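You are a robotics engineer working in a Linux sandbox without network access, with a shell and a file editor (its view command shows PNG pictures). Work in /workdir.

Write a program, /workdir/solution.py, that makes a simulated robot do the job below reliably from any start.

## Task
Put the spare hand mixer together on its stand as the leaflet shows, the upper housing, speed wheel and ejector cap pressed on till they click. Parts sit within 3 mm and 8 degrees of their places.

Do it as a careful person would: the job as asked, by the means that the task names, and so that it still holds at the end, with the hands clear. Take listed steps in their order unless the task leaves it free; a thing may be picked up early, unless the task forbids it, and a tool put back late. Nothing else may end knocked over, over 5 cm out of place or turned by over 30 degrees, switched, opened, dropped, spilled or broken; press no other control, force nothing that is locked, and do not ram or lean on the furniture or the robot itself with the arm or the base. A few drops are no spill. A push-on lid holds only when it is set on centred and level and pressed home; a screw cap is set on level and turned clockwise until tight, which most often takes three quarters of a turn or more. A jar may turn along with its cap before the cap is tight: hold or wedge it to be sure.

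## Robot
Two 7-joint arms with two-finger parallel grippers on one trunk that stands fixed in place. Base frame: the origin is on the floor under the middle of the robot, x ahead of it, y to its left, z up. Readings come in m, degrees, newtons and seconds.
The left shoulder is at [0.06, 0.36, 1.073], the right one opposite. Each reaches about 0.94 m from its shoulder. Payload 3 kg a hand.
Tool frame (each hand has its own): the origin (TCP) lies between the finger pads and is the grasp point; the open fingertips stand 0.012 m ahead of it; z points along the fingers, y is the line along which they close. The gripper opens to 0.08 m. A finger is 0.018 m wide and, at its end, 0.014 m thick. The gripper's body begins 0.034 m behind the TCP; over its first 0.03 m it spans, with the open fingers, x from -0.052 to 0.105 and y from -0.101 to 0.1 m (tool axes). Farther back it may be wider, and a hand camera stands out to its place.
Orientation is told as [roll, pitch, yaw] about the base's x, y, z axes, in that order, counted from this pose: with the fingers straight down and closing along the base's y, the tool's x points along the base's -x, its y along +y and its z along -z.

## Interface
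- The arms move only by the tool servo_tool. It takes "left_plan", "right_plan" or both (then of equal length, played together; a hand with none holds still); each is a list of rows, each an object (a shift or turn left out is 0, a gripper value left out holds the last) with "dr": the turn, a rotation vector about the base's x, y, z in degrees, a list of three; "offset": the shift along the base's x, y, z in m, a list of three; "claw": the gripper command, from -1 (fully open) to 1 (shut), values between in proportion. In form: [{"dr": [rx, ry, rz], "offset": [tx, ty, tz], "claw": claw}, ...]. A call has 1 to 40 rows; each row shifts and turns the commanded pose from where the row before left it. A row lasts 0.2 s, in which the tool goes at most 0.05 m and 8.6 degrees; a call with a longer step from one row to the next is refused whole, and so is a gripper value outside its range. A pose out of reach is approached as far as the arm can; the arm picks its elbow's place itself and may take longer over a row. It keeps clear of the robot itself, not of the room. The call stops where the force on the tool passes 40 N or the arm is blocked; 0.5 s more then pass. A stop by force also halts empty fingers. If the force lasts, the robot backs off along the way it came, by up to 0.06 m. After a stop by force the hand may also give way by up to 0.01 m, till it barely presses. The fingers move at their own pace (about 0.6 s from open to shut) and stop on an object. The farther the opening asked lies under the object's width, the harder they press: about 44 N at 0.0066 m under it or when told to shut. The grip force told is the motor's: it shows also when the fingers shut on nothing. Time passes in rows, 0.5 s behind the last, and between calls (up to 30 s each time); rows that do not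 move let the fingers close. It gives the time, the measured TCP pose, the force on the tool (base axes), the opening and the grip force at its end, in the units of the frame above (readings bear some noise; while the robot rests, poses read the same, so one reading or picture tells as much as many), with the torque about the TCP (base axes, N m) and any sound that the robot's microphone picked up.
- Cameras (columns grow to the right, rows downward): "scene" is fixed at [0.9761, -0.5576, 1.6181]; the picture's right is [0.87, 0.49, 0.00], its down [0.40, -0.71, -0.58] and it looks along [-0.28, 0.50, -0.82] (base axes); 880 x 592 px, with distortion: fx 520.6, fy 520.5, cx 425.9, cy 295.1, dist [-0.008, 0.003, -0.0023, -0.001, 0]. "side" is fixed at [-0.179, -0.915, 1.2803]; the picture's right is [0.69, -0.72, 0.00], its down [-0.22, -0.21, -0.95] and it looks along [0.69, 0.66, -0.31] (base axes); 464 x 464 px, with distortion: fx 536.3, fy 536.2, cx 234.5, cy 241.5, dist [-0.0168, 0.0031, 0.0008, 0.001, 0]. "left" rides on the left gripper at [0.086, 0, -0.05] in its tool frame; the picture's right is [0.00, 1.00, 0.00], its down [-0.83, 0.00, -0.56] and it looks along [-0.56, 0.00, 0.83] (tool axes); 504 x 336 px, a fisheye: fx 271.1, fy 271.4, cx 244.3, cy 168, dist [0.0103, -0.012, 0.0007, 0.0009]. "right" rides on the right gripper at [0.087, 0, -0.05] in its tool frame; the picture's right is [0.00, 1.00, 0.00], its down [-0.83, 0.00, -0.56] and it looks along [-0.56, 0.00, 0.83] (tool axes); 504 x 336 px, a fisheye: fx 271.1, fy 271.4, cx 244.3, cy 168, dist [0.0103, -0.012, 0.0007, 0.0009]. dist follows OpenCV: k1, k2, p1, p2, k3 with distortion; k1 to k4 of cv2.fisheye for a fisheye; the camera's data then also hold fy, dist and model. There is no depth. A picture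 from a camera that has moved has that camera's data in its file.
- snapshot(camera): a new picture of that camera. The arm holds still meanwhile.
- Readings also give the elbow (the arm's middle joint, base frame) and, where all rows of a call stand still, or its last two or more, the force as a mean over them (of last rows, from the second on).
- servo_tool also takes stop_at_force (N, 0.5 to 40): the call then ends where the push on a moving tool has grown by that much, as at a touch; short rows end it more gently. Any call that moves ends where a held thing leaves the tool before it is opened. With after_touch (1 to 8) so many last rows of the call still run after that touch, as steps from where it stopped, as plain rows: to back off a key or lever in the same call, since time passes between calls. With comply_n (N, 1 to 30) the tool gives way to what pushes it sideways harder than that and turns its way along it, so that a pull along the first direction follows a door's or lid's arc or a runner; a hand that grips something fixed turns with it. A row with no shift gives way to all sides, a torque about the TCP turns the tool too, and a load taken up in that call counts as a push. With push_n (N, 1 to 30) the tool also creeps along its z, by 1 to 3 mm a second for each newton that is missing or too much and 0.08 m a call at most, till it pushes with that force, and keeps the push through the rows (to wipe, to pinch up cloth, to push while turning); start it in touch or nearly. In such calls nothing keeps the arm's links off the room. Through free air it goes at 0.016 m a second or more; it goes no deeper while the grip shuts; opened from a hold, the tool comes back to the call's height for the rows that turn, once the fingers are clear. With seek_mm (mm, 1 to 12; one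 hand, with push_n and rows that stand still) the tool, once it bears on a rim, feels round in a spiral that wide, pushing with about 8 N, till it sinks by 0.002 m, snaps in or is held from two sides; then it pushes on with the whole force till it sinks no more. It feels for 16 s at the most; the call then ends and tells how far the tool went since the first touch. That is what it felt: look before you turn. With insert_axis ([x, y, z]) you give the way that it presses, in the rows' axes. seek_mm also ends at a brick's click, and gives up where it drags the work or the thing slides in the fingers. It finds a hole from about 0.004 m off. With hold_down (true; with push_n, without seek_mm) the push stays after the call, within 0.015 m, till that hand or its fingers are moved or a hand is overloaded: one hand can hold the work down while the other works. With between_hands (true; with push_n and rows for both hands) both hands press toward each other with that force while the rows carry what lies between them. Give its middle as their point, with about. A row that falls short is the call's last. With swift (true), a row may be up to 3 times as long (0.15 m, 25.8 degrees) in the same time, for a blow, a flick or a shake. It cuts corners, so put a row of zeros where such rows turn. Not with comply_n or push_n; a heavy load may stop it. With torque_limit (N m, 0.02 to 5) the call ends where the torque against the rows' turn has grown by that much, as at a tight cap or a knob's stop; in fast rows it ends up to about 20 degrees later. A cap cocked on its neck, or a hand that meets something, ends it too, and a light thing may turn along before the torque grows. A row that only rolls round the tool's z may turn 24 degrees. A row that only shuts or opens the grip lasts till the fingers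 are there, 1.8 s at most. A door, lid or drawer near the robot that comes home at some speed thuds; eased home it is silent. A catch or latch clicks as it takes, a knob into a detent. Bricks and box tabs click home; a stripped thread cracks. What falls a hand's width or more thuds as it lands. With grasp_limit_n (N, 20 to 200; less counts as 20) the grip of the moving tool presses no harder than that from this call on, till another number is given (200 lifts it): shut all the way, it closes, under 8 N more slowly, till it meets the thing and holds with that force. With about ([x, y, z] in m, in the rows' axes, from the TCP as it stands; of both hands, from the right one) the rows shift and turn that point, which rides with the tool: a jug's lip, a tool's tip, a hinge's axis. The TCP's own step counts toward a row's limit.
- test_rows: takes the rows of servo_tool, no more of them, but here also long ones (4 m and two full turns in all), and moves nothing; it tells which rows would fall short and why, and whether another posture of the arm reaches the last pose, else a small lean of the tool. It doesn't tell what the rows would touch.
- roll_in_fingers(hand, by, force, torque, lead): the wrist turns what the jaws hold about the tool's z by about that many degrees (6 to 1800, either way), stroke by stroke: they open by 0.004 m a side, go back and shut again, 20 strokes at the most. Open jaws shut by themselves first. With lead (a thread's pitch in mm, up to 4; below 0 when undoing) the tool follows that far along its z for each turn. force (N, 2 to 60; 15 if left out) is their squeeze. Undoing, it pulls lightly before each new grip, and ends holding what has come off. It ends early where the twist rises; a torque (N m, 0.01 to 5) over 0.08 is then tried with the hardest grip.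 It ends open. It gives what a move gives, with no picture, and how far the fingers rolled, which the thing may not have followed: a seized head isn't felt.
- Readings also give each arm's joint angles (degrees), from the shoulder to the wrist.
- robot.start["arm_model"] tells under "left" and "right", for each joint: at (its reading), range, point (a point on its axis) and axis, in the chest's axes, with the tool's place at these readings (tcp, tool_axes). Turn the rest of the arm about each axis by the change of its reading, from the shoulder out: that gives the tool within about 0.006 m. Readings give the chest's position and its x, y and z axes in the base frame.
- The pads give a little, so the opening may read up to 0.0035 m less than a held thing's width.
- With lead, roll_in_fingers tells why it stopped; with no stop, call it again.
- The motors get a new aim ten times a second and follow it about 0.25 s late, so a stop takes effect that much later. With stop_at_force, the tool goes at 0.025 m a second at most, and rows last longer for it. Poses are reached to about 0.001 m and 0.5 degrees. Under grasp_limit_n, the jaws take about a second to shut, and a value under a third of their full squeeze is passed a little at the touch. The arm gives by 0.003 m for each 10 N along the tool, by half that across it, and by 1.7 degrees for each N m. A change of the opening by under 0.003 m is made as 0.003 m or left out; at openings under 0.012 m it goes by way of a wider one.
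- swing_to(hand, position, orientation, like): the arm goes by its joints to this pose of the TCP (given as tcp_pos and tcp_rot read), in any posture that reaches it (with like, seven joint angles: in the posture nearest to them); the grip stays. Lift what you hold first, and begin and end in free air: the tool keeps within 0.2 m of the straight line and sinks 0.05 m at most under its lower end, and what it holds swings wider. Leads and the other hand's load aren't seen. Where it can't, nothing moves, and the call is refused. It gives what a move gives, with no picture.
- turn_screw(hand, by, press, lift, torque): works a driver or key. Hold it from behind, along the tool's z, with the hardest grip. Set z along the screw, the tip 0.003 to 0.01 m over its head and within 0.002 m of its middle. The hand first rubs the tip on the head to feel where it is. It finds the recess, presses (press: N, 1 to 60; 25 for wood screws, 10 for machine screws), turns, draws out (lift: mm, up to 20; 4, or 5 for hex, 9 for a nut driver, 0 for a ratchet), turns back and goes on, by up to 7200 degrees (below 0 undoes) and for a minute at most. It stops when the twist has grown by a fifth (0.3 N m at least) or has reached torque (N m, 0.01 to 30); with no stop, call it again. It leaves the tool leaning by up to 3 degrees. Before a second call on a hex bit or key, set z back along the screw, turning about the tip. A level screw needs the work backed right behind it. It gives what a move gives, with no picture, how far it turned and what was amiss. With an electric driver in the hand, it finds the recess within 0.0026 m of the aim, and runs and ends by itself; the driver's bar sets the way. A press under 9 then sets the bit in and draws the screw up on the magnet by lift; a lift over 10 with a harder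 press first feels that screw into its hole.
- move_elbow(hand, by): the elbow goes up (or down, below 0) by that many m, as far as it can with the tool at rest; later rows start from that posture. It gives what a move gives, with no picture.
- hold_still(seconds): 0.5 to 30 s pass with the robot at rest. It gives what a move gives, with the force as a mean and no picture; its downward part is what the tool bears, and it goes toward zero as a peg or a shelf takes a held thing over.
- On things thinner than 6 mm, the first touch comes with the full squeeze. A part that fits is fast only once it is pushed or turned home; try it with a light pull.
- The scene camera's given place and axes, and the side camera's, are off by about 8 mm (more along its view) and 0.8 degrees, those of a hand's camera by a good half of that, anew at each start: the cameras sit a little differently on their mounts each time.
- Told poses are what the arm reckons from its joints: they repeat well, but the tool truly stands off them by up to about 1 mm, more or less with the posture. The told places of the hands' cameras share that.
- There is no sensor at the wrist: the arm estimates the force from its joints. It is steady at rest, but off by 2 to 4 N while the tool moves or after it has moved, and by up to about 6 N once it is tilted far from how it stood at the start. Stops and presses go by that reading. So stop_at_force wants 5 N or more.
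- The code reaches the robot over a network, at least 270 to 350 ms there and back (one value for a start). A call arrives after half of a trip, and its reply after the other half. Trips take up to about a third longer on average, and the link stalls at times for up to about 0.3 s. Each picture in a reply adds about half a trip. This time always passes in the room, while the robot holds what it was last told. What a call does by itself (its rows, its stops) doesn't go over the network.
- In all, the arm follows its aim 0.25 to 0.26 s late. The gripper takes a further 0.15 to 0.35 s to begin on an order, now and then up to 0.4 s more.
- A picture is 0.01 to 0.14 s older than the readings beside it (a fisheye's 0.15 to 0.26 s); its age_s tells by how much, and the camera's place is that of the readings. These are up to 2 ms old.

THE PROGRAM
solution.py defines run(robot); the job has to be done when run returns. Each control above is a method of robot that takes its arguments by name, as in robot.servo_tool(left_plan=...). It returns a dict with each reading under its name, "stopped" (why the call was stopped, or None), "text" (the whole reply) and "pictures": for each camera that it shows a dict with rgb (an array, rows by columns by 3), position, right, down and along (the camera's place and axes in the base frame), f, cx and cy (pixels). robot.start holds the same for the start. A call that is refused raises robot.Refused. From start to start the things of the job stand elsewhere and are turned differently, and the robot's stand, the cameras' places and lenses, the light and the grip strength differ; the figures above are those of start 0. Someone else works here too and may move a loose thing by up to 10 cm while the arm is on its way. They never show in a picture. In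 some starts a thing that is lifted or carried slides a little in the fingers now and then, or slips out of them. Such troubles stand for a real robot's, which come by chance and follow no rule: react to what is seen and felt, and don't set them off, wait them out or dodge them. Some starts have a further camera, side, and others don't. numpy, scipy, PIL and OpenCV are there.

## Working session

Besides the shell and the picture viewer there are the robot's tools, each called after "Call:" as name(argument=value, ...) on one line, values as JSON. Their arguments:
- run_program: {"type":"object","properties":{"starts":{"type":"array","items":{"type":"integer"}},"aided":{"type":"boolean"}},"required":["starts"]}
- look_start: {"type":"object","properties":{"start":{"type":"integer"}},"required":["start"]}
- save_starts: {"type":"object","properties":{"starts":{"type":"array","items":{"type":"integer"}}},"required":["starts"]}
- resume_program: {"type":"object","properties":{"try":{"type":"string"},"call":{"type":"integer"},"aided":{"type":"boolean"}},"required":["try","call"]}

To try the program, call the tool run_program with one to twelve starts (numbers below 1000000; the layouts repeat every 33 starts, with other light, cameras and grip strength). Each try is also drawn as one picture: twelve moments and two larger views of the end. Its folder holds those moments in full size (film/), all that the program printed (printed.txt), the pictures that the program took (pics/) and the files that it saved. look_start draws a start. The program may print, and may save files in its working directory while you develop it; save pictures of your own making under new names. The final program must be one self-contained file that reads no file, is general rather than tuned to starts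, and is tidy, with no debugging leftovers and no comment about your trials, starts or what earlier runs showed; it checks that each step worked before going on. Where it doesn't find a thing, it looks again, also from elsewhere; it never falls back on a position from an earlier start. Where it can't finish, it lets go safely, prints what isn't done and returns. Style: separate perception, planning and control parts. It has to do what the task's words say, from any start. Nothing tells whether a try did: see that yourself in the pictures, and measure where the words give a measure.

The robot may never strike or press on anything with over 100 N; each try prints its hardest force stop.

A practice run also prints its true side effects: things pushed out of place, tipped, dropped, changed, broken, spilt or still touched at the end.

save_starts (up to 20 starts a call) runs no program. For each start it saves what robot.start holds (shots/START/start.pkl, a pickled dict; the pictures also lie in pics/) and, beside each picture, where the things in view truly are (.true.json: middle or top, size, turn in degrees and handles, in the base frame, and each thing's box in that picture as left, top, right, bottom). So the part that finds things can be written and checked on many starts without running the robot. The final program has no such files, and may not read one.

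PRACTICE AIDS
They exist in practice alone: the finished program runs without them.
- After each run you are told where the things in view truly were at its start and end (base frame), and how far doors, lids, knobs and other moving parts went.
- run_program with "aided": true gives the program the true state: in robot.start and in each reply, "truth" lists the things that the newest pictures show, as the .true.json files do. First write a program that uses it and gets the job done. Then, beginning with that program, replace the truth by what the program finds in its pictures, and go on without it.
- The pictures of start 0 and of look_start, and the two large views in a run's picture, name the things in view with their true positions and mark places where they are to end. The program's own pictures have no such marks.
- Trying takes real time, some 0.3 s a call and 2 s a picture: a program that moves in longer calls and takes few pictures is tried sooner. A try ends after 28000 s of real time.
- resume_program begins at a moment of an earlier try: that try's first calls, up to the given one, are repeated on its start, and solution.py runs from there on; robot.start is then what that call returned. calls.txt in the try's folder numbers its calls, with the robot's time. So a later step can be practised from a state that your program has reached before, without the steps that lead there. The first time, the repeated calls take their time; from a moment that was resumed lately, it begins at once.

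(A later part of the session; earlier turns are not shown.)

```bash
cd /workdir && cat src/i_control.py src/j_job.py | tail -n +331; cat chain.py; cat v7.py; cat sb.sh tr.sh
```

```text
                del self.seated[done]
                self.bench.lose(other)

    def note_seated(self, step, part):
        parent = self.bench.all(step.parent)[0]
        part.pose, part.carrier = inverse(parent.placed()) @ part.placed(), parent
        self.seated[step] = part.stand_at(step.seat[2, 3])
        self.link.clicked = False

    # ---- Handling ----

    def fetch(self, step):
        """Goes to a loose part, looks at it closely, and takes it."""
        strategy = self.strategy(step)
        parts = self.bench.loose(step.kind)
        in_the_way = [part for part in parts if np.linalg.norm((part.placed() - self.bench.goal(step))[:2, 3]) < 60]
        options = [(part, *strategy.taking(part)) for part in in_the_way or parts]
        part, hand, choice = min(options, key=lambda option: option[2].cost - 50 * option[0].strayed)
        arm = self.arms[hand]
        try:
            for _ in range(3):
                if choice.cost == np.inf:
                    raise Setback(f"no hand can take the {step.kind.name} where it is")
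                trace("plan", hand, choice.cost, choice.grasp[1:], choice.tool[:3, 2], choice.grasp.pose[:3, 2:].T)  # DEV
                self.other(arm).park()
                arm.travel(choice.tool @ shift(z=-Planner.HOVER), choice.grasp.approach_opening)
                believed = part.pose
                if not self.bench.refind(arm.look(), part):
                    trace("not there", self.bench.dbg, part)  # DEV
                    raise Setback(f"the {step.kind.name} is not where it was")
                trace("pre", self.bench.dbg, part, difference(part.pose, believed))  # DEV
                far, angle = step.kind.offset(part.pose, believed)
                if far < 7 and angle < 14:
                    break
                hand, choice = strategy.taking(part)
                arm = self.arms[hand]
            else:
                raise Setback(f"the {step.kind.name} does not show clearly")
            arm.take(part, choice.grasp, part.pose @ inverse(believed) @ choice.tool)
        except Setback:
            self.bench.lose(part)
            raise
        if step.kind is not SPRING and (step.kind is not BEATER or part.strayed):
            spread = TUMBLED if arm.grasp.use == TO_FREE else SNATCHED if lean(believed) > 3 else GRIPPED
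            self.bench.refit_held(arm.look(), part, spread)
            trace("  taken", *self.bench.dbg, part)  # DEV
        arm.lift(45 if step.kind is BEATER else 25)
        return arm

    def put_down(self, arm, outlook=lambda ghost: 0.0):
        """Sets the held part down on a free spot of the table."""
        part, bench = arm.load, self.bench
        near = MEETING_PLACE if part.kind is BEATER else arm.pose[:2, 3]
        choice = arm.planner.put_down(part, arm.grasp, near, outlook)
        if choice.cost == np.inf:
            raise Failure(f"there is no room to put the {part.kind.name} down")
        goal = choice.tool @ part.pose
        trace("put down", choice.cost, choice.fall, goal[:3, 3], lean(goal), choice.tool[:3, 2])  # DEV
        self.other(arm).park()
        arm.travel(shift(z=30) @ choice.tool)
        bench.refit_held(arm.look(), part, SAGGED)
        trace("  in hand", *bench.dbg, part)  # DEV
        short = arm.feel(shift(z=-choice.fall - 6) @ choice.tool, expected=choice.fall + 9)
        trace("  touched", short - choice.fall - 6)  # DEV
        arm.follow([shift(z=0.5) @ arm.pose])
        arm.release()
        bench.lose(part)

    def hand_over(self, giver, step):
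        """Holds the beater out for the other hand, which takes it by its stem."""
        taker, part, bench, strategy = self.other(giver), giver.load, self.bench, self.strategy(step)
        offer = strategy.meeting(giver.hand, taker.hand, part, giver.grasp.release_opening)
        if offer is None:
            raise Setback("the beater cannot be passed on as it is held")
        giver.travel(offer)
        bench.refit_held(giver.look(), part, (1, 0.5, 3, 2, 2, 2))
        trace("  in hand", *bench.dbg, part)  # DEV
        seen, hands = Body(part.kind, part.placed(self.link.tools)), [hand_body(giver.pose, giver.grasp.release_opening)]
        choice = taker.planner.take(seen, GRASPS[part.kind], strategy.sequels[taker.hand], hands)
        if choice.cost == np.inf:
            raise Setback("the other hand cannot take the beater")
        trace("  taker", choice.cost, choice.tool[:3, 2], offer[:3, 2])  # DEV
        taker.travel(choice.tool @ shift(z=-110), 30, hands)
        taker.settle(choice.tool @ shift(z=-Planner.HOVER), 15)
        believed = seen.pose
        bench.refit(taker.look(), seen, (2, 2, 2, 1, 1, 2))
        trace("  taker sees", bench.dbg, difference(seen.pose, believed), seen)  # DEV
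        part.pose = inverse(giver.pose) @ seen.pose
        try:
            giver.check_load()
            taker.take(part, choice.grasp, seen.pose @ inverse(believed) @ choice.tool)
        except Setback:
            taker.back_away(70)
            raise
        giver.load = None
        giver.set_opening(giver.grasp.approach_opening)
        giver.back_away(70)
        giver.park()
        taker.check_load()
        return taker

    def seat(self, arm, step):
        """Brings the held part over its place, looks, and sets it in."""
        part, bench, parent = arm.load, self.bench, self.bench.all(step.parent)[0]
        choice = arm.planner.leave(step, arm.planner.leavings(step, [arm.grasp]))
        if choice.cost == np.inf:
            raise Setback(f"the {part.kind.name} cannot be set in as it is held")
        spin = inverse(bench.goal(step)) @ choice.tool @ inverse(arm.grasp.pose)
        over = shift(z=step.entry + (40 if step.kind is UPPER else 15)) @ bench.goal(step) @ spin @ inverse(part.pose)
        if step.kind is BEATER:
            arm.travel(shift(z=15) @ over @ shift(z=-70))
            arm.settle(over, 20)
        else:
            arm.travel(over)
        view = arm.look()
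        bench.refit_held(view, part, SWUNG if step.kind in (UPPER, BEATER) else SAGGED)
        trace("  in hand", *bench.dbg, part)  # DEV
        if step.kind not in (UPPER, BEATER):
            bench.refit(view, parent, SETTLED)
            trace("parent", bench.dbg, parent)  # DEV
        self.insert(arm, step, bench.goal(step) @ spin @ inverse(part.pose))
        arm.release()
        part.pose = bench.goal(step) @ spin
        self.note_seated(step, part)
        view = arm.look()
        if step.kind not in (UPPER, BEATER):
            bench.refit(view, parent, SETTLED)
        if step.clicks:
            bench.refit(view, part, SETTLED)
            trace("  clicked", bench.dbg, part)  # DEV
        else:
            self.confirm(view, step, 0.3)

    def insert(self, arm, step, target):
        """Lowers the part by feel; where it stays high, it tries the likeliest spot beside. Catches are pressed home."""
        clear, deep = step.entry + 3, min(step.fall + 2, step.entry - 1.5) if step.fall else 3.5
        arm.settle(shift(z=arm.pose[2, 3] - target[2, 3]) @ target)
        if arm.feel(shift(z=clear) @ target, 3, 2) > 2:
            arm.lift(20)
            raise Setback(f"the {step.kind.name} meets something over its place")
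        aside, probes, presses = np.zeros(2), [], 0
        while len(probes) < self.PROBES and presses < 3:
            arm.settle(shift(*aside, clear) @ target)
            height = arm.feel(shift(*aside, -2.5) @ target) - 2.5
            trace("down", aside, height, difference(arm.pose, target), arm.link.reading[arm.hand + "_contact_force"])  # DEV
            if height < deep and not step.clicks:
                arm.follow([shift(z=0.7) @ arm.pose])
                return
            if height < deep and not self.link.clicked:
                arm.press(28)
                presses += 1
                trace("pressed", self.link.clicked, difference(arm.pose, target))  # DEV
            if step.clicks and self.link.clicked:
                return
            probes.append([*(arm.pose - target)[:2, 3] / 2 + aside / 2, height])
            arm.follow([shift(z=clear - height) @ arm.pose])
            aside = next_probe(probes)
        arm.lift(30)
        raise Setback(f"the {step.kind.name} does not go home")

    # ---- The whole job ----

    def advance(self, step):
        """One round for a step: from empty hands and known places, it takes the part and does with it what it can."""
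        for arm in self.arms.values():
            arm.check_load()
            if arm.load:
                self.put_down(arm, self.strategy(step).outlook)
        while self.bench.missing:
            self.search(self.bench.missing[0])
        if step in self.seated or (step.kind is UPPER or step is STEPS[-2]) and not self.inspect(step):
            return
        arm = self.fetch(step)
        if arm.grasp.use == TO_PASS:
            arm = self.hand_over(arm, step)
        if arm.grasp.use == TO_SEAT:
            self.seat(arm, step)

    def assemble(self):
        self.survey()
        rounds = dict.fromkeys(STEPS, 0)
        while self.steps_left() or not self.inspect(STEPS[-1]):
            step = self.steps_left()[0]
            trace("==", step.kind.name, self.link.reading["clock"])  # DEV
            rounds[step] += 1
            if rounds[step] > self.ROUNDS:
                raise Failure(f"the {step.kind.name} could not be put in place")
            try:
                self.advance(step)
            except Setback as setback:
                print(f"Setback: {setback}.")

    def clear_away(self):
        """Puts down what is still held, and takes both hands away."""
        for arm in sorted(self.arms.values(), key=lambda arm: arm.load is None):
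            try:
                if arm.load:
                    self.put_down(arm)
                arm.park()
            except (Setback, Failure) as trouble:
                print(f"While clearing away: {trouble}.")


def run(robot):
    job = Job(robot)
    try:
        job.assemble()
    except Exception as trouble:
        print(f"Stopped: {trouble}.")
        print(__import__("traceback").format_exc()[-900:] if not isinstance(trouble, (Setback, Failure)) else "")  # DEV
    job.clear_away()
    left = [step.kind.name for step in job.steps_left()]
    print(f"Not done: {', '.join(left)}." if left else "Done: the mixer is assembled.")
"""offline: plan the regrasp chain for a fallen part. usage: chain.py STEPIDX,.. N [v]"""
from dev import *
RUNS='021_start2 022_start105 022_start112 022_start123 021_start5 022_start107 022_start122 022_start102'.split()
def setup(run,idx):
    job=state_job(run+'_12');B=job.bench
    for s in STEPS[:idx]:
        p=B.loose(s.kind)[0];p.pose=B.goal(s);job.note_seated(s,p)
    return job
def lies(kind):
    W=kind.ways_to_lie()
    if kind in(MOTOR,SWITCH,CAP,DIAL): W.append(kind.laid(turn(y=180)))
    if kind is UPPER: W+=[kind.laid(turn(x=a)) for a in (113,-113)]
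    return W
def chain(job,step,part,log):
    B=job.bench
    for r in range(6):
        t=time.time();S=job.strategy(step);h,c=S.taking(part)
        if c.cost==np.inf: log.append('NOGRASP %.0fs'%(time.time()-t));return None
        log.append(f'{h[0]}:{c.grasp.use}{c.cost:.0f} t{angle_between(c.tool[:3,2],-UP)*np.sign(-c.tool[2,0]):.0f}')
        if c.grasp.use in(TO_SEAT,TO_PASS): return r
        arm=job.arms[h];part.pose,part.carrier=inverse(c.tool)@part.pose,h
        near=c.tool[:2,3] if part.kind is not BEATER else MEETING_PLACE
        d=arm.planner.put_down(part,c.grasp,near,S.outlook)
        if d.cost==np.inf: log.append('NOROOM');return None
        P=d.tool@part.pose;part.carrier=None;k=part.kind
        rest=min(k.rests+(180,),key=lambda x:abs(x-lean(P)))
        log.append(f'>lean{lean(P):.0f} f{d.fall:.1f} {time.time()-t:.0f}s')
        Q=turn(*unit(np.cross(UP,P[:3,2]))*(rest-lean(P)))@P;Q[:3,3]=P[:3,3];part.pose=k.laid(Q,B.level)
    return None
if __name__=='__main__':
  rng=np.random.default_rng(int(sys.argv[3]) if len(sys.argv)>3 else 0)
  for idx in map(int,sys.argv[1].split(',')):
    step=STEPS[idx];k=step.kind
    for w,rest in enumerate(lies(k)):
        if lean(rest)<1: continue
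        for n in range(int(sys.argv[2])):
            job=setup(RUNS[rng.integers(8)],idx);B=job.bench;part=B.loose(k)[0];c0=part.centre();B.bodies.remove(part);T=KDTree(B.cloud()[:,:2])
            for _ in range(500):
                c=c0[:2]+((B.goal(step)[:2,3] if k is not BEATER else [690,40])-c0[:2])*rng.random()*(1.3 if k is BEATER else .7)+rng.normal(size=2)*50
                P=shift(*c,740)@turn(z=rng.random()*360)@rest;pts=apply(P,k.shape.cloud)
                if T.query(pts[:,:2])[0].min()>4 and pts[:,0].min()>560 and not any(b.kind.shape.spans(apply(inverse(b.placed()),pts[0])) for b in B.all(BOARD)+B.all(STAND)): break
            part.pose,part.height,part.strayed=P,None,True;B.bodies.append(part);log=[]
            r=chain(job,step,part,log);print(k.name,f'lean{lean(rest):.0f} w{w}',c.round(),'=>',r,' '.join(log),flush=True)
from cs import *
def planners(run,bench):
    start=pickle.load(open(f'runs/{run}/log.pkl','rb'))[2]
    chest=shift(*1000*np.array(start['chest position']));chest[:3,:3]=np.transpose(start['chest axes'])
    return {h:Planner(bench,Linkage(start['arm_model'][h],chest)) for h in('left','right')}
if __name__=='__main__':
  for run,n0,idx in (('025_start334',129,5),('025_start347',232,9)):
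    c=[c for c in cases(run) if c['f']=='refind' and c['n'][0]>n0][0]
    bench,V,A=setup(c);PP=planners(run,bench);S=Strategy(bench,PP,STEPS[idx]);part=A[0];print(part.kind.name,part.centre(),heading(part.pose))
    print([(b.kind.name,round(KDTree(apply(b.placed(),b.kind.shape.cloud)).query(apply(part.pose,part.kind.shape.cloud))[0].min())) for b in bench.bodies if np.linalg.norm(b.centre()-part.centre())<170])
    h,ch=S.taking(part,1);print(h,ch.cost)
    if ch.cost<np.inf: print(PP[h].linkage.solve([ch.tool]),S.sequels[h](ch.grasp),ch.grasp[1:])
    else:
        P=PP['right'];R=P.reachable([Choice(g.cost,part.pose@s@g.pose,g) for g in GRASPS[part.kind] for s in part.kind.spins]);print(len(R),[(round(c.cost),round(S.sequels['right'](c.grasp),0),round(P.appraise_taking(part,c).cost,0)) for c in sorted(R,key=lambda c:c.cost)[:12]])
#!/bin/bash
# brief: setbacks etc. of runs
for d in "$@"; do echo "--- $d"; grep -h "Setback\|STOP\|NOT FOUND\|retrieve\|put down\|TEST\|thud\|Trace\|Error\|not there" runs/$d/trace.txt | cut -c1-170; awk '/==/{if(n>2)printf "%s:%d ",k,n; n=0;k=$3$4} / down \[/{n++} END{print ""}' runs/$d/trace.txt; done
#!/bin/bash
# tr.sh RUN FROM TO : trace lines between two call numbers
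awk -v a=$2 -v b=$3 'match($0,/\[[0-9]+\]/){m=substr($0,RSTART+1,RLENGTH-2)+0; if(RSTART<6)n=m} n>=a&&n<=b' runs/$1/trace.txt | grep -v "at part\|^ \[\|  confirm\|parent" | sed 's/\[(.*)\] //; s/; the commanded.*//; s/  */ /g' | cut -c1-${4:-150}
```

```bash
cd /workdir && export OMP_NUM_THREADS=1 OPENBLAS_NUM_THREADS=1 && grep -n "def upper" -A28 src/c_shapes.py; grep -n "UPPER = " -A3 src/c_shapes.py; (timeout 500 python chain.py 9 4 0 > /tmp/c0.txt &  timeout 500 python chain.py 9 4 1 > /tmp/c1.txt; wait; cat /tmp/c0.txt /tmp/c1.txt | cut -c1-160)
```

```text
39:def upper_housing_shape():
40-    dome = [(0, 0, 0), (0.3, 0.4, 20), (2.6, 3.2, 34), (10.3, 9.5, 44), (22, 17, 48.5)]
41-    shape = Shape(2.0).loft([oval(92.2 - a, 41.2 - b, z, 4.15) for a, b, z in dome])
42-
43-    def side(inset, y):
44-        bend = [[47 + (18.5 - inset) * np.cos(a), 74.9 + (18.5 - inset) * np.sin(a), y]
45-                for a in np.radians([20, 37, 55, 72, 90])]
46-        front, top, under = inset - 70, 93.4 - inset, 71 + inset
47-        return np.array([[66.5 - inset, under, y], *bend, [front + 3.6, top, y], [front, top - 3.6, y],
48-                         [front, under + 1, y], [front + 1, under, y]])
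49-
50-    shape.loft([side(3.6, -12.9), side(0, -9.3), side(0, 9.3), side(3.6, 12.9)], turn(x=90), crease=0)
51-    for length, foot, head in ((26.5, -56.75, -56.75), (24, 59, 53.5)):
52-        shape.loft([rectangle(length, 25.8, z, 6) + [x, 0, 0] for x, z in ((foot, 45.5), (head, 75))], crease=0)
53-    for x, radius, top in ((-56, 3.9, 102.7), (-20, 2.85, 101.8)):
54-        shape.lathe([(radius, 93.4), (radius, top - 1), (radius - 1, top)], shift(x), crease=3, rim=3)
55-        shape.outline(circle(radius, 93.4), shift(x), weight=3)
56-    return shape
57-
58-
59-def motor_shape():
60-    shape, axis = Shape(1.5).box(26, 44, 0, 36, fillet=2.5, crease=0), shift(z=18) @ turn(y=90)
61-    for x in (-18.1, 18.1):
62-        shape.box(9.7, 32.2, 13.3, 32.7, shift(x), fillet=3.8, crease=0)
63-    for radius, start, end in ((2.4, -66.3, -23), (6.8, 25, 39.7), (2.2, 39.7, 58), (16.2, 58, 59.6)):
64-        shape.lathe([(radius, start), (radius, end)], axis)
65-    for angle in range(0, 180, 30):
66-        shape.box(32.4, 1, 48, 58, axis @ turn(z=angle), crease=0, rim=0)
67-    return shape
199:UPPER = Kind("upper housing", upper_housing_shape(), [WHITE, GREY], twin=180, rests=(0,), topples=0.8)
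200-CAP = Kind("ejector cap", cap_shape(), [RED], 0)
201-DIAL = Kind("speed wheel", speed_wheel_shape(), [GREY, BLACK], 0)
202-BEATER = Kind("beater", beater_shape(), [STEEL], 90, twin=45, rests=(82,), topples=1)
upper housing lean113 w1 [ 848. -352.] => 1 r:move32 t33 >lean22 f0.0 1s r:seat7 t-22
upper housing lean113 w1 [ 817. -399.] => 1 r:move31 t33 >lean22 f0.0 0s r:seat6 t-30
upper housing lean113 w1 [ 795. -391.] => None NOGRASP 3s
upper housing lean113 w1 [ 854. -264.] => 1 r:move31 t33 >lean22 f0.0 1s r:seat6 t-30
upper housing lean113 w2 [ 821. -401.] => None NOGRASP 2s
upper housing lean113 w2 [ 867. -344.] => None NOGRASP 1s
upper housing lean113 w2 [ 782. -340.] => 1 r:move37 t-25 >lean33 f0.0 1s r:seat0 t-0
upper housing lean113 w2 [ 896. -366.] => None NOGRASP 1s
upper housing lean113 w1 [ 826. -352.] => None NOGRASP 1s
upper housing lean113 w1 [ 848. -252.] => None NOGRASP 1s
upper housing lean113 w1 [ 914. -363.] => 1 r:move31 t33 >lean22 f0.0 0s r:seat6 t-30
upper housing lean113 w1 [ 830. -332.] => 1 r:move31 t33 >lean22 f0.0 0s r:seat0 t0
upper housing lean113 w2 [ 817. -310.] => 1 r:free51 t36 >lean33 f0.0 1s r:seat0 t-0
upper housing lean113 w2 [ 856. -400.] => None NOGRASP 1s
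upper housing lean113 w2 [ 804. -317.] => 1 r:move31 t33 >lean22 f0.0 1s r:seat7 t-22
upper housing lean113 w2 [ 852. -339.] => None NOGRASP 1s
```

```bash
cd /workdir && mkdir -p old/v27 && cp src/*.py old/v27/ && ./mk "drop=0.35,seed=3,plans={337:dict(drop=None)}" && tail -2 solution.py
```

```text
hook_cases(open('cases.pkl','wb'))
OPT=dict(drop=0.35,seed=3,plans={337:dict(drop=None)})
```

Call:
run_program(starts=[337,353,354,355,356,357,358,359,360,361,362,363], aided=true)

```text
start 337: the program ran to its end; ended at 915 s after 355 calls; force stops 0; side effects: none; picture: runs/027_start337/film.png
truly, at the start (base frame, m): lower mixer housing middle [0.658, 0.183, 0.757], turned -82.0 degrees; worm wheel middle [0.78, 0.223, 0.77], turned -99.0 degrees; brush holder middle [0.687, -0.356, 0.758], turned -67.0 degrees; spare beater middle [0.863, 0.255, 0.819], turned -99.0 degrees; worm wheel middle [0.77, 0.164, 0.77], turned -99.0 degrees; brush holder middle [0.604, -0.336, 0.758], turned -88.0 degrees; spare beater middle [0.85, 0.176, 0.819], turned -99.0 degrees; mixer motor middle [0.62, -0.019, 0.758], turned -110.0 degrees; speed switch middle [0.585, -0.389, 0.759], turned -86.0 degrees; ejector yoke middle [0.6, -0.145, 0.752], turned -102.0 degrees; ejector spring middle [0.789, 0.277, 0.756], turned -99.0 degrees; upper mixer housing middle [0.84, -0.422, 0.791], turned -89.0 degrees; speed wheel middle [0.668, -0.256, 0.747], turned -109.0 degrees; ejector cap middle [0.832, -0.295, 0.749], turned -113.0 degrees; mixer stand middle [0.764, -0.106, 0.763], turned -90.0 degrees; drying board middle [0.815, 0.192, 0.756], turned -99.0 degrees
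truly, at the end (base frame, m): lower mixer housing middle [0.765, -0.09, 0.777], turned -90.0 degrees; worm wheel middle [0.783, -0.04, 0.788], turned -114.0 degrees; brush holder middle [0.785, -0.124, 0.782], turned -90.0 degrees; spare beater middle [0.737, -0.208, 0.831], turned 180.0 degrees; worm wheel middle [0.748, -0.04, 0.788], turned -139.0 degrees; brush holder middle [0.745, -0.123, 0.782], turned -90.0 degrees; spare beater middle [0.795, -0.21, 0.831], turned -177.0 degrees; mixer motor middle [0.765, -0.086, 0.782], turned -90.0 degrees; speed switch middle [0.765, -0.164, 0.783], turned -90.0 degrees; ejector yoke middle [0.766, -0.04, 0.81], turned -90.0 degrees; upper mixer housing middle [0.765, -0.09, 0.84], turned -90.0 degrees; speed wheel middle [0.765, -0.07, 0.889], turned -19.0 degrees; ejector cap middle [0.765, -0.034, 0.891], turned -3.0 degrees
Done: the mixer is assembled.

start 353: the program ran to its end; ended at 3352 s after 940 calls; force stops 0; side effects: hm gear1 on the floor; picture: runs/027_start353/film.png
truly, at the start (base frame, m): lower mixer housing middle [0.704, 0.206, 0.757], turned -98.0 degrees; worm wheel middle [0.82, 0.255, 0.77], turned -89.0 degrees; brush holder middle [0.733, -0.274, 0.758], turned -76.0 degrees; spare beater middle [0.897, 0.3, 0.819], turned -89.0 degrees; worm wheel middle [0.821, 0.195, 0.77], turned -89.0 degrees; brush holder middle [0.682, -0.354, 0.758], turned -117.0 degrees; spare beater middle [0.898, 0.22, 0.819], turned -89.0 degrees; mixer motor middle [0.625, -0.077, 0.758], turned -96.0 degrees; speed switch middle [0.711, -0.473, 0.759], turned -66.0 degrees; ejector yoke middle [0.626, -0.212, 0.752], turned -61.0 degrees; ejector spring middle [0.82,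 0.31, 0.756], turned -89.0 degrees; upper mixer housing middle [0.827, -0.418, 0.791], turned -114.0 degrees; speed wheel middle [0.68, -0.295, 0.747], turned -117.0 degrees; ejector cap middle [0.696, -0.432, 0.749], turned -64.0 degrees; mixer stand middle [0.764, -0.106, 0.763], turned -90.0 degrees
truly, at the end (base frame, m): lower mixer housing middle [0.765, -0.089, 0.777], turned -90.0 degrees; worm wheel middle [0.747, -0.039, 0.788], turned -35.0 degrees; brush holder middle [0.745, -0.122, 0.782], turned -90.0 degrees; spare beater middle [0.793, -0.208, 0.831], turned -89.0 degrees; worm wheel middle [-2.022, -1.038, 0.017], turned -83.0 degrees; brush holder middle [0.784, -0.122, 0.782], turned -90.0 degrees; spare beater middle [0.737, -0.206, 0.831], turned 0.0 degrees; mixer motor middle [0.765, -0.085, 0.782], turned -90.0 degrees; speed switch middle [0.765, -0.163, 0.783], turned -89.0 degrees; ejector yoke middle [0.653, 0.149, 0.752], turned -179.0 degrees; ejector spring middle [0.626, 0.119, 0.746], turned -62.0 degrees; upper mixer housing middle [0.765, -0.089, 0.84], turned -90.0 degrees; speed wheel middle [0.765, -0.069, 0.889], turned -37.0 degrees; ejector cap middle [0.764, -0.033, 0.891], turned 106.0 degrees
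Not solved: 2 the worm wheel is not to be found
Not solved: 7 the ejector yoke could not be put in place
Done: the mixer is assembled.

start 354: the program ran to its end; ended at 1296 s after 457 calls; force stops 0; side effects: none; picture: runs/027_start354/film.png
truly, at the start (base frame, m): lower mixer housing middle [0.612, 0.173, 0.757], turned -85.0 degrees; worm wheel middle [0.789, 0.218, 0.77], turned -65.0 degrees; brush holder middle [0.729, -0.355, 0.758], turned -96.0 degrees; spare beater middle [0.84, 0.291, 0.819], turned -65.0 degrees; worm wheel middle [0.814, 0.164, 0.77], turned -65.0 degrees; brush holder middle [0.65, -0.376, 0.758], turned -62.0 degrees; spare beater middle [0.874, 0.219, 0.819], turned -65.0 degrees; mixer motor middle [0.59, -0.067, 0.758], turned -89.0 degrees; speed switch middle [0.645, -0.33, 0.759], turned -73.0 degrees; ejector yoke middle [0.645, -0.227, 0.752], turned -129.0 degrees; ejector spring middle [0.766, 0.268, 0.756], turned -65.0 degrees; upper mixer housing middle [0.824, -0.384, 0.791], turned -85.0 degrees; speed wheel middle [0.687, -0.313, 0.747], turned -89.0 degrees; ejector cap middle [0.743, -0.439, 0.749], turned -128.0 degrees; mixer stand middle [0.764, -0.106, 0.763], turned -90.0 degrees; drying board middle [0.836, 0.212, 0.756], turned -65.0 degrees
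truly, at the end (base frame, m): lower mixer housing middle [0.764, -0.089, 0.777], turned -90.0 degrees; worm wheel middle [0.781, -0.039, 0.788], turned -106.0 degrees; brush holder middle [0.745, -0.123, 0.782], turned 90.0 degrees; spare beater middle [0.79, -0.205, 0.831], turned -96.0 degrees; worm wheel middle [0.746, -0.039, 0.788], turned -92.0 degrees; brush holder middle [0.784, -0.122, 0.782], turned -90.0 degrees; spare beater middle [0.737, -0.21, 0.831], turned -90.0 degrees; mixer motor middle [0.764, -0.086, 0.782], turned -90.0 degrees; speed switch middle [0.764, -0.163, 0.783], turned -90.0 degrees; ejector yoke middle [0.762, -0.039, 0.81], turned -89.0 degrees; upper mixer housing middle [0.764, -0.089, 0.84], turned -89.0 degrees; speed wheel middle [0.764, -0.069, 0.889], turned -1.0 degrees; ejector cap middle [0.763, -0.033, 0.891], turned 37.0 degrees
Done: the mixer is assembled.

start 355: the program ran to its end; ended at 1483 s after 465 calls; force stops 0; side effects: none; picture: runs/027_start355/film.png
truly, at the start (base frame, m): lower mixer housing middle [0.615, 0.11, 0.757], turned -94.0 degrees; worm wheel middle [0.766, 0.225, 0.77], turned -83.0 degrees; brush holder middle [0.676, -0.215, 0.758], turned -85.0 degrees; spare beater middle [0.837, 0.279, 0.819], turned -83.0 degrees; worm wheel middle [0.773, 0.165, 0.77], turned -83.0 degrees; brush holder middle [0.733, -0.353, 0.758], turned -83.0 degrees; spare beater middle [0.846, 0.199, 0.819], turned -83.0 degrees; mixer motor middle [0.647, -0.105, 0.758], turned -82.0 degrees; speed switch middle [0.653, -0.435, 0.759], turned -64.0 degrees; ejector yoke middle [0.596, -0.216, 0.752], turned -96.0 degrees; ejector spring middle [0.759, 0.279, 0.756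], turned -83.0 degrees; upper mixer housing middle [0.908, -0.395, 0.791], turned -128.0 degrees; speed wheel middle [0.703, -0.287, 0.747], turned -118.0 degrees; ejector cap middle [0.782, -0.399, 0.749], turned -72.0 degrees; mixer stand middle [0.764, -0.106, 0.763], turned -90.0 degrees; drying board middle [0.808, 0.205, 0.756], turned -83.0 degrees
truly, at the end (base frame, m): lower mixer housing middle [0.765, -0.089, 0.777], turned -90.0 degrees; worm wheel middle [0.747, -0.039, 0.788], turned -83.0 degrees; brush holder middle [0.745, -0.123, 0.782], turned -90.0 degrees; spare beater middle [0.793, -0.208, 0.831], turned -95.0 degrees; worm wheel middle [0.782, -0.039, 0.788], turned 53.0 degrees; brush holder middle [0.784, -0.123, 0.782], turned -89.0 degrees; spare beater middle [0.736, -0.208, 0.831], turned -173.0 degrees; mixer motor middle [0.764, -0.086, 0.782], turned -90.0 degrees; speed switch middle [0.765, -0.163, 0.783], turned -90.0 degrees; ejector yoke middle [0.764, -0.04, 0.81], turned 90.0 degrees; ejector spring middle [0.761, -0.015, 0.772], turned -100.0 degrees; upper mixer housing middle [0.765, -0.089, 0.84], turned -90.0 degrees; speed wheel middle [0.765, -0.069, 0.889], turned -55.0 degrees; ejector cap middle [0.764, -0.033, 0.891], turned 53.0 degrees
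Not solved: 8 the ejector spring could not be put in place
Done: the mixer is assembled.

start 356: the program ran to its end; ended at 1920 s after 596 calls; force stops 0; side effects: none; picture: runs/027_start356/film.png
truly, at the start (base frame, m): lower mixer housing middle [0.633, 0.126, 0.757], turned -81.0 degrees; worm wheel middle [0.809, 0.281, 0.77], turned -111.0 degrees; brush holder middle [0.683, -0.339, 0.758], turned -108.0 degrees; spare beater middle [0.897, 0.296, 0.819], turned -111.0 degrees; worm wheel middle [0.788, 0.225, 0.77], turned -111.0 degrees; brush holder middle [0.742, -0.344, 0.758], turned -72.0 degrees; spare beater middle [0.869, 0.221, 0.819], turned -111.0 degrees; mixer motor middle [0.651, -0.092, 0.758], turned -105.0 degrees; speed switch middle [0.671, -0.422, 0.759], turned -55.0 degrees; ejector yoke middle [0.717, -0.268, 0.752], turned -79.0 degrees; ejector spring middle [0.829, 0.333, 0.756], turned -111.0 degrees; upper mixer housing middle [0.832, -0.355, 0.791], turned -78.0 degrees; speed wheel middle [0.636, -0.317, 0.747], turned -108.0 degrees; ejector cap middle [0.735, -0.423, 0.749], turned -76.0 degrees; mixer stand middle [0.764, -0.106, 0.763], turned -90.0 degrees; drying board middle [0.838, 0.244, 0.756], turned -111.0 degrees
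truly, at the end (base frame, m): lower mixer housing middle [0.765, -0.09, 0.777], turned -90.0 degrees; worm wheel middle [0.748, -0.039, 0.788], turned -90.0 degrees; brush holder middle [0.784, -0.123, 0.782], turned -89.0 degrees; spare beater middle [0.736, -0.207, 0.831], turned -89.0 degrees; worm wheel middle [0.783, -0.039, 0.788], turned -140.0 degrees; brush holder middle [0.745, -0.123, 0.782], turned 90.0 degrees; spare beater middle [0.79, -0.209, 0.831], turned -173.0 degrees; mixer motor middle [0.765, -0.086, 0.782], turned -90.0 degrees; speed switch middle [0.765, -0.164, 0.783], turned -90.0 degrees; ejector yoke middle [0.766, -0.039, 0.81], turned 90.0 degrees; upper mixer housing middle [0.765, -0.09, 0.84], turned -90.0 degrees; speed wheel middle [0.765, -0.07, 0.889], turned -21.0 degrees; ejector cap middle [0.765, -0.034, 0.891], turned 89.0 degrees
Done: the mixer is assembled.

start 357: the program ran to its end; ended at 2614 s after 718 calls; force stops 0; side effects: none; picture: runs/027_start357/film.png
truly, at the start (base frame, m): lower mixer housing middle [0.652, 0.142, 0.757], turned -74.0 degrees; worm wheel middle [0.831, 0.218, 0.77], turned -84.0 degrees; brush holder middle [0.684, -0.33, 0.758], turned -114.0 degrees; spare beater middle [0.903, 0.271, 0.819], turned -84.0 degrees; worm wheel middle [0.838, 0.158, 0.77], turned -84.0 degrees; brush holder middle [0.682, -0.28, 0.758], turned -62.0 degrees; spare beater middle [0.911, 0.191, 0.819], turned -84.0 degrees; mixer motor middle [0.63, -0.127, 0.758], turned -89.0 degrees; speed switch middle [0.642, -0.453, 0.759], turned -77.0 degrees; ejector yoke middle [0.636, -0.225, 0.752], turned -97.0 degrees; ejector spring middle [0.825, 0.272, 0.756],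 turned -84.0 degrees; upper mixer housing middle [0.809, -0.395, 0.791], turned -100.0 degrees; speed wheel middle [0.719, -0.332, 0.747], turned -90.0 degrees; ejector cap middle [0.591, -0.341, 0.749], turned -110.0 degrees; mixer stand middle [0.764, -0.106, 0.763], turned -90.0 degrees
truly, at the end (base frame, m): lower mixer housing middle [0.764, -0.089, 0.777], turned -90.0 degrees; worm wheel middle [0.782, -0.039, 0.788], turned -54.0 degrees; brush holder middle [0.745, -0.123, 0.782], turned -90.0 degrees; spare beater middle [0.792, -0.208, 0.831], turned -175.0 degrees; worm wheel middle [0.747, -0.039, 0.788], turned -69.0 degrees; brush holder middle [0.784, -0.123, 0.782], turned -91.0 degrees; spare beater middle [0.734, -0.209, 0.831], turned 0.0 degrees; mixer motor middle [0.765, -0.086, 0.782], turned -89.0 degrees; speed switch middle [0.765, -0.163, 0.783], turned -90.0 degrees; ejector yoke middle [0.764, -0.038, 0.81], turned 90.0 degrees; upper mixer housing middle [0.764, -0.089, 0.84], turned -89.0 degrees; speed wheel middle [1.083, -0.535, 0.75], turned -60.0 degrees; ejector cap middle [0.764, -0.033, 0.891], turned 60.0 degrees
Not solved: 11 the speed wheel could not be put in place
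Done: the mixer is assembled.

start 358: the program ran to its end; ended at 1940 s after 615 calls; force stops 0; side effects: none; picture: runs/027_start358/film.png
truly, at the start (base frame, m): lower mixer housing middle [0.7, 0.165, 0.757], turned -91.0 degrees; worm wheel middle [0.828, 0.268, 0.77], turned -92.0 degrees; brush holder middle [0.606, -0.299, 0.758], turned -67.0 degrees; spare beater middle [0.907, 0.309, 0.819], turned -92.0 degrees; worm wheel middle [0.825, 0.208, 0.77], turned -92.0 degrees; brush holder middle [0.69, -0.343, 0.758], turned -88.0 degrees; spare beater middle [0.904, 0.229, 0.819], turned -92.0 degrees; mixer motor middle [0.64, -0.111, 0.758], turned -106.0 degrees; speed switch middle [0.644, -0.333, 0.759], turned -86.0 degrees; ejector yoke middle [0.636, -0.215, 0.752], turned -111.0 degrees; ejector spring middle [0.83, 0.322, 0.756], turned -92.0 degrees; upper mixer housing middle [0.802, -0.429, 0.791], turned -84.0 degrees; speed wheel middle [0.697, -0.273, 0.747], turned -99.0 degrees; ejector cap middle [0.663, -0.416, 0.749], turned -116.0 degrees; mixer stand middle [0.764, -0.106, 0.763], turned -90.0 degrees; drying board middle [0.867, 0.241, 0.756], turned -92.0 degrees
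truly, at the end (base frame, m): lower mixer housing middle [0.764, -0.089, 0.777], turned -90.0 degrees; worm wheel middle [0.747, -0.039, 0.788], turned -90.0 degrees; brush holder middle [0.784, -0.122, 0.782], turned -90.0 degrees; spare beater middle [0.737, -0.208, 0.831], turned 180.0 degrees; worm wheel middle [0.782, -0.039, 0.788], turned -133.0 degrees; brush holder middle [0.745, -0.123, 0.782], turned -90.0 degrees; spare beater middle [0.792, -0.205, 0.831], turned -86.0 degrees; mixer motor middle [0.765, -0.086, 0.782], turned -90.0 degrees; speed switch middle [0.765, -0.163, 0.783], turned -90.0 degrees; ejector yoke middle [0.764, -0.038, 0.81], turned -90.0 degrees; ejector spring middle [0.764, -0.038, 0.815], turned -108.0 degrees; upper mixer housing middle [0.764, -0.089, 0.84], turned -90.0 degrees; speed wheel middle [0.764, -0.069, 0.889], turned -28.0 degrees; ejector cap middle [0.764, -0.033, 0.891], turned 48.0 degrees
Done: the mixer is assembled.

start 359: the program ran to its end; ended at 1403 s after 470 calls; force stops 0; side effects: none; picture: runs/027_start359/film.png
truly, at the start (base frame, m): lower mixer housing middle [0.631, 0.18, 0.757], turned -97.0 degrees; worm wheel middle [0.79, 0.204, 0.77], turned -68.0 degrees; brush holder middle [0.654, -0.166, 0.758], turned -106.0 degrees; spare beater middle [0.845, 0.274, 0.819], turned -68.0 degrees; worm wheel middle [0.812, 0.148, 0.77], turned -68.0 degrees; brush holder middle [0.644, -0.389, 0.758], turned -96.0 degrees; spare beater middle [0.875, 0.2, 0.819], turned -68.0 degrees; mixer motor middle [0.628, -0.009, 0.758], turned -98.0 degrees; speed switch middle [0.691, -0.351, 0.759], turned -59.0 degrees; ejector yoke middle [0.653, -0.254, 0.752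], turned -114.0 degrees; ejector spring middle [0.77, 0.255, 0.756], turned -68.0 degrees; upper mixer housing middle [0.863, -0.371, 0.791], turned -82.0 degrees; speed wheel middle [0.761, -0.324, 0.747], turned -78.0 degrees; ejector cap middle [0.764, -0.367, 0.749], turned -58.0 degrees; mixer stand middle [0.764, -0.106, 0.763], turned -90.0 degrees; drying board middle [0.837, 0.195, 0.756], turned -68.0 degrees
truly, at the end (base frame, m): lower mixer housing middle [0.765, -0.09, 0.777], turned -90.0 degrees; worm wheel middle [0.783, -0.04, 0.788], turned -101.0 degrees; brush holder middle [0.745, -0.123, 0.782], turned -90.0 degrees; spare beater middle [0.792, -0.209, 0.831], turned -92.0 degrees; worm wheel middle [0.748, -0.04, 0.788], turned -79.0 degrees; brush holder middle [0.785, -0.123, 0.782], turned -90.0 degrees; spare beater middle [0.734, -0.206, 0.831], turned -169.0 degrees; mixer motor middle [0.765, -0.086, 0.782], turned -89.0 degrees; speed switch middle [0.765, -0.164, 0.783], turned -90.0 degrees; ejector yoke middle [0.766, -0.04, 0.81], turned -89.0 degrees; upper mixer housing middle [0.765, -0.09, 0.84], turned -90.0 degrees; speed wheel middle [0.765, -0.07, 0.889], turned -70.0 degrees; ejector cap middle [0.765, -0.034, 0.891], turned 61.0 degrees
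Done: the mixer is assembled.

start 360: the program ran to its end; ended at 1609 s after 526 calls; force stops 0; side effects: none; picture: runs/027_start360/film.png
truly, at the start (base frame, m): lower mixer housing middle [0.662, 0.135, 0.757], turned -87.0 degrees; worm wheel middle [0.787, 0.208, 0.77], turned -102.0 degrees; brush holder middle [0.708, -0.261, 0.758], turned -78.0 degrees; spare beater middle [0.872, 0.237, 0.819], turned -102.0 degrees; worm wheel middle [0.775, 0.149, 0.77], turned -102.0 degrees; brush holder middle [0.635, -0.384, 0.758], turned -98.0 degrees; spare beater middle [0.856, 0.158, 0.819], turned -102.0 degrees; mixer motor middle [0.599, -0.098, 0.758], turned -100.0 degrees; speed switch middle [0.703, -0.478, 0.759], turned -105.0 degrees; ejector yoke middle [0.606, -0.213, 0.752], turned -104.0 degrees; ejector spring middle [0.798, 0.262, 0.756], turned -102.0 degrees; upper mixer housing middle [0.809, -0.39, 0.791], turned -83.0 degrees; speed wheel middle [0.683, -0.316, 0.747], turned -112.0 degrees; ejector cap middle [0.625, -0.291, 0.749], turned -62.0 degrees; mixer stand middle [0.764, -0.106, 0.763], turned -90.0 degrees; drying board middle [0.822, 0.176, 0.756], turned -102.0 degrees
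truly, at the end (base frame, m): lower mixer housing middle [0.765, -0.089, 0.777], turned -90.0 degrees; worm wheel middle [0.747, -0.039, 0.788], turned -87.0 degrees; brush holder middle [0.746, -0.123, 0.782], turned -90.0 degrees; spare beater middle [0.792, -0.208, 0.831], turned 180.0 degrees; worm wheel middle [0.782, -0.039, 0.788], turned -132.0 degrees; brush holder middle [0.785, -0.123, 0.782], turned -89.0 degrees; spare beater middle [0.738, -0.206, 0.831], turned 178.0 degrees; mixer motor middle [0.765, -0.086, 0.782], turned -90.0 degrees; speed switch middle [0.765, -0.163, 0.783], turned -90.0 degrees; ejector yoke middle [0.765, -0.039, 0.81], turned -90.0 degrees; ejector spring middle [0.765, -0.039, 0.815], turned -55.0 degrees; upper mixer housing middle [0.765, -0.089, 0.84], turned -90.0 degrees; speed wheel middle [0.765, -0.069, 0.889], turned -23.0 degrees; ejector cap middle [0.765, -0.033, 0.891], turned -114.0 degrees
Done: the mixer is assembled.

start 361: the program ran to its end; ended at 3207 s after 830 calls; force stops 0; side effects: none; picture: runs/027_start361/film.png
truly, at the start (base frame, m): lower mixer housing middle [0.626, 0.067, 0.757], turned -93.0 degrees; worm wheel middle [0.819, 0.187, 0.77], turned -83.0 degrees; brush holder middle [0.666, -0.184, 0.758], turned -85.0 degrees; spare beater middle [0.89, 0.24, 0.819], turned -83.0 degrees; worm wheel middle [0.826, 0.127, 0.77], turned -83.0 degrees; brush holder middle [0.698, -0.273, 0.758], turned -108.0 degrees; spare beater middle [0.9, 0.161, 0.819], turned -83.0 degrees; mixer motor middle [0.604, -0.127, 0.758], turned -74.0 degrees; speed switch middle [0.6, -0.447, 0.759], turned -122.0 degrees; ejector yoke middle [0.607, -0.262, 0.752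], turned -107.0 degrees; ejector spring middle [0.812, 0.241, 0.756], turned -83.0 degrees; upper mixer housing middle [0.821, -0.4, 0.791], turned -78.0 degrees; speed wheel middle [0.611, -0.31, 0.747], turned -68.0 degrees; ejector cap middle [0.714, -0.328, 0.749], turned -72.0 degrees; mixer stand middle [0.764, -0.106, 0.763], turned -90.0 degrees; drying board middle [0.862, 0.167, 0.756], turned -83.0 degrees
truly, at the end (base frame, m): lower mixer housing middle [0.765, -0.089, 0.777], turned -90.0 degrees; worm wheel middle [0.747, -0.039, 0.788], turned -15.0 degrees; brush holder middle [0.784, -0.123, 0.782], turned -90.0 degrees; spare beater middle [0.792, -0.208, 0.831], turned -178.0 degrees; worm wheel middle [0.782, -0.039, 0.788], turned 120.0 degrees; brush holder middle [0.745, -0.123, 0.782], turned -90.0 degrees; spare beater middle [0.856, 0.056, 0.757], turned 84.0 degrees; mixer motor middle [0.765, -0.086, 0.782], turned -90.0 degrees; speed switch middle [0.765, -0.163, 0.783], turned -90.0 degrees; ejector yoke middle [0.764, -0.04, 0.81], turned 90.0 degrees; ejector spring middle [0.754, -0.06, 0.784], turned 79.0 degrees; upper mixer housing middle [0.765, -0.089, 0.84], turned -90.0 degrees; speed wheel middle [0.765, -0.069, 0.889], turned 20.0 degrees; ejector cap middle [0.765, -0.033, 0.891], turned 91.0 degrees
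Not solved: 8 the ejector spring could not be put in place
Not solved: 13 the beater could not be put in place
Stopped: the beater could not be put in place.
Not done: beater.

start 362: the program ran to its end; ended at 1239 s after 424 calls; force stops 0; side effects: none; picture: runs/027_start362/film.png
truly, at the start (base frame, m): lower mixer housing middle [0.642, 0.108, 0.757], turned -96.0 degrees; worm wheel middle [0.768, 0.211, 0.77], turned -86.0 degrees; brush holder middle [0.652, -0.278, 0.758], turned -117.0 degrees; spare beater middle [0.842, 0.261, 0.819], turned -86.0 degrees; worm wheel middle [0.772, 0.151, 0.77], turned -86.0 degrees; brush holder middle [0.705, -0.277, 0.758], turned -97.0 degrees; spare beater middle [0.848, 0.181, 0.819], turned -86.0 degrees; mixer motor middle [0.618, -0.087, 0.758], turned -72.0 degrees; speed switch middle [0.632, -0.458, 0.759], turned -97.0 degrees; ejector yoke middle [0.613, -0.229, 0.752], turned -90.0 degrees; ejector spring middle [0.764, 0.266, 0.756], turned -86.0 degrees; upper mixer housing middle [0.819, -0.366, 0.791], turned -80.0 degrees; speed wheel middle [0.704, -0.357, 0.747], turned -97.0 degrees; ejector cap middle [0.641, -0.398, 0.749], turned -107.0 degrees; mixer stand middle [0.764, -0.106, 0.763], turned -90.0 degrees
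truly, at the end (base frame, m): lower mixer housing middle [0.765, -0.09, 0.777], turned -90.0 degrees; worm wheel middle [0.783, -0.04, 0.788], turned -129.0 degrees; brush holder middle [0.785, -0.123, 0.782], turned -90.0 degrees; spare beater middle [0.735, -0.211, 0.831], turned 173.0 degrees; worm wheel middle [0.748, -0.04, 0.788], turned -79.0 degrees; brush holder middle [0.745, -0.123, 0.782], turned 90.0 degrees; spare beater middle [0.794, -0.208, 0.831], turned -177.0 degrees; mixer motor middle [0.765, -0.087, 0.782], turned -90.0 degrees; speed switch middle [0.765, -0.164, 0.783], turned -90.0 degrees; ejector yoke middle [0.766, -0.041, 0.81], turned 90.0 degrees; upper mixer housing middle [0.765, -0.09, 0.84], turned -90.0 degrees; speed wheel middle [0.765, -0.07, 0.889], turned -9.0 degrees; ejector cap middle [0.765, -0.034, 0.891], turned 60.0 degrees
Done: the mixer is assembled.

start 363: the program ran to its end; ended at 1582 s after 544 calls; force stops 0; side effects: none; picture: runs/027_start363/film.png
truly, at the start (base frame, m): lower mixer housing middle [0.639, 0.16, 0.757], turned -89.0 degrees; worm wheel middle [0.776, 0.181, 0.77], turned -87.0 degrees; brush holder middle [0.661, -0.184, 0.758], turned -125.0 degrees; spare beater middle [0.851, 0.23, 0.819], turned -87.0 degrees; worm wheel middle [0.779, 0.121, 0.77], turned -87.0 degrees; brush holder middle [0.739, -0.263, 0.758], turned -94.0 degrees; spare beater middle [0.855, 0.15, 0.819], turned -87.0 degrees; mixer motor middle [0.665, -0.028, 0.758], turned -92.0 degrees; speed switch middle [0.629, -0.428, 0.759], turned -73.0 degrees; ejector yoke middle [0.61, -0.127, 0.752], turned -67.0 degrees; ejector spring middle [0.773, 0.236, 0.756], turned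 -87.0 degrees; upper mixer housing middle [0.816, -0.416, 0.791], turned -78.0 degrees; speed wheel middle [0.657, -0.27, 0.747], turned -65.0 degrees; ejector cap middle [0.676, -0.406, 0.749], turned -120.0 degrees; mixer stand middle [0.764, -0.106, 0.763], turned -90.0 degrees
truly, at the end (base frame, m): lower mixer housing middle [0.765, -0.089, 0.777], turned -90.0 degrees; worm wheel middle [0.747, -0.04, 0.788], turned -77.0 degrees; brush holder middle [0.784, -0.122, 0.782], turned -90.0 degrees; spare beater middle [0.736, -0.211, 0.831], turned 89.0 degrees; worm wheel middle [0.783, -0.039, 0.788], turned -92.0 degrees; brush holder middle [0.745, -0.123, 0.782], turned -90.0 degrees; spare beater middle [0.792, -0.208, 0.831], turned -177.0 degrees; mixer motor middle [0.765, -0.086, 0.782], turned -90.0 degrees; speed switch middle [0.765, -0.163, 0.783], turned -89.0 degrees; ejector yoke middle [0.766, -0.039, 0.81], turned -89.0 degrees; upper mixer housing middle [0.765, -0.089, 0.84], turned -90.0 degrees; speed wheel middle [0.765, -0.069, 0.889], turned 23.0 degrees; ejector cap middle [0.765, -0.033, 0.891], turned 60.0 degrees
Done: the mixer is assembled.
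```

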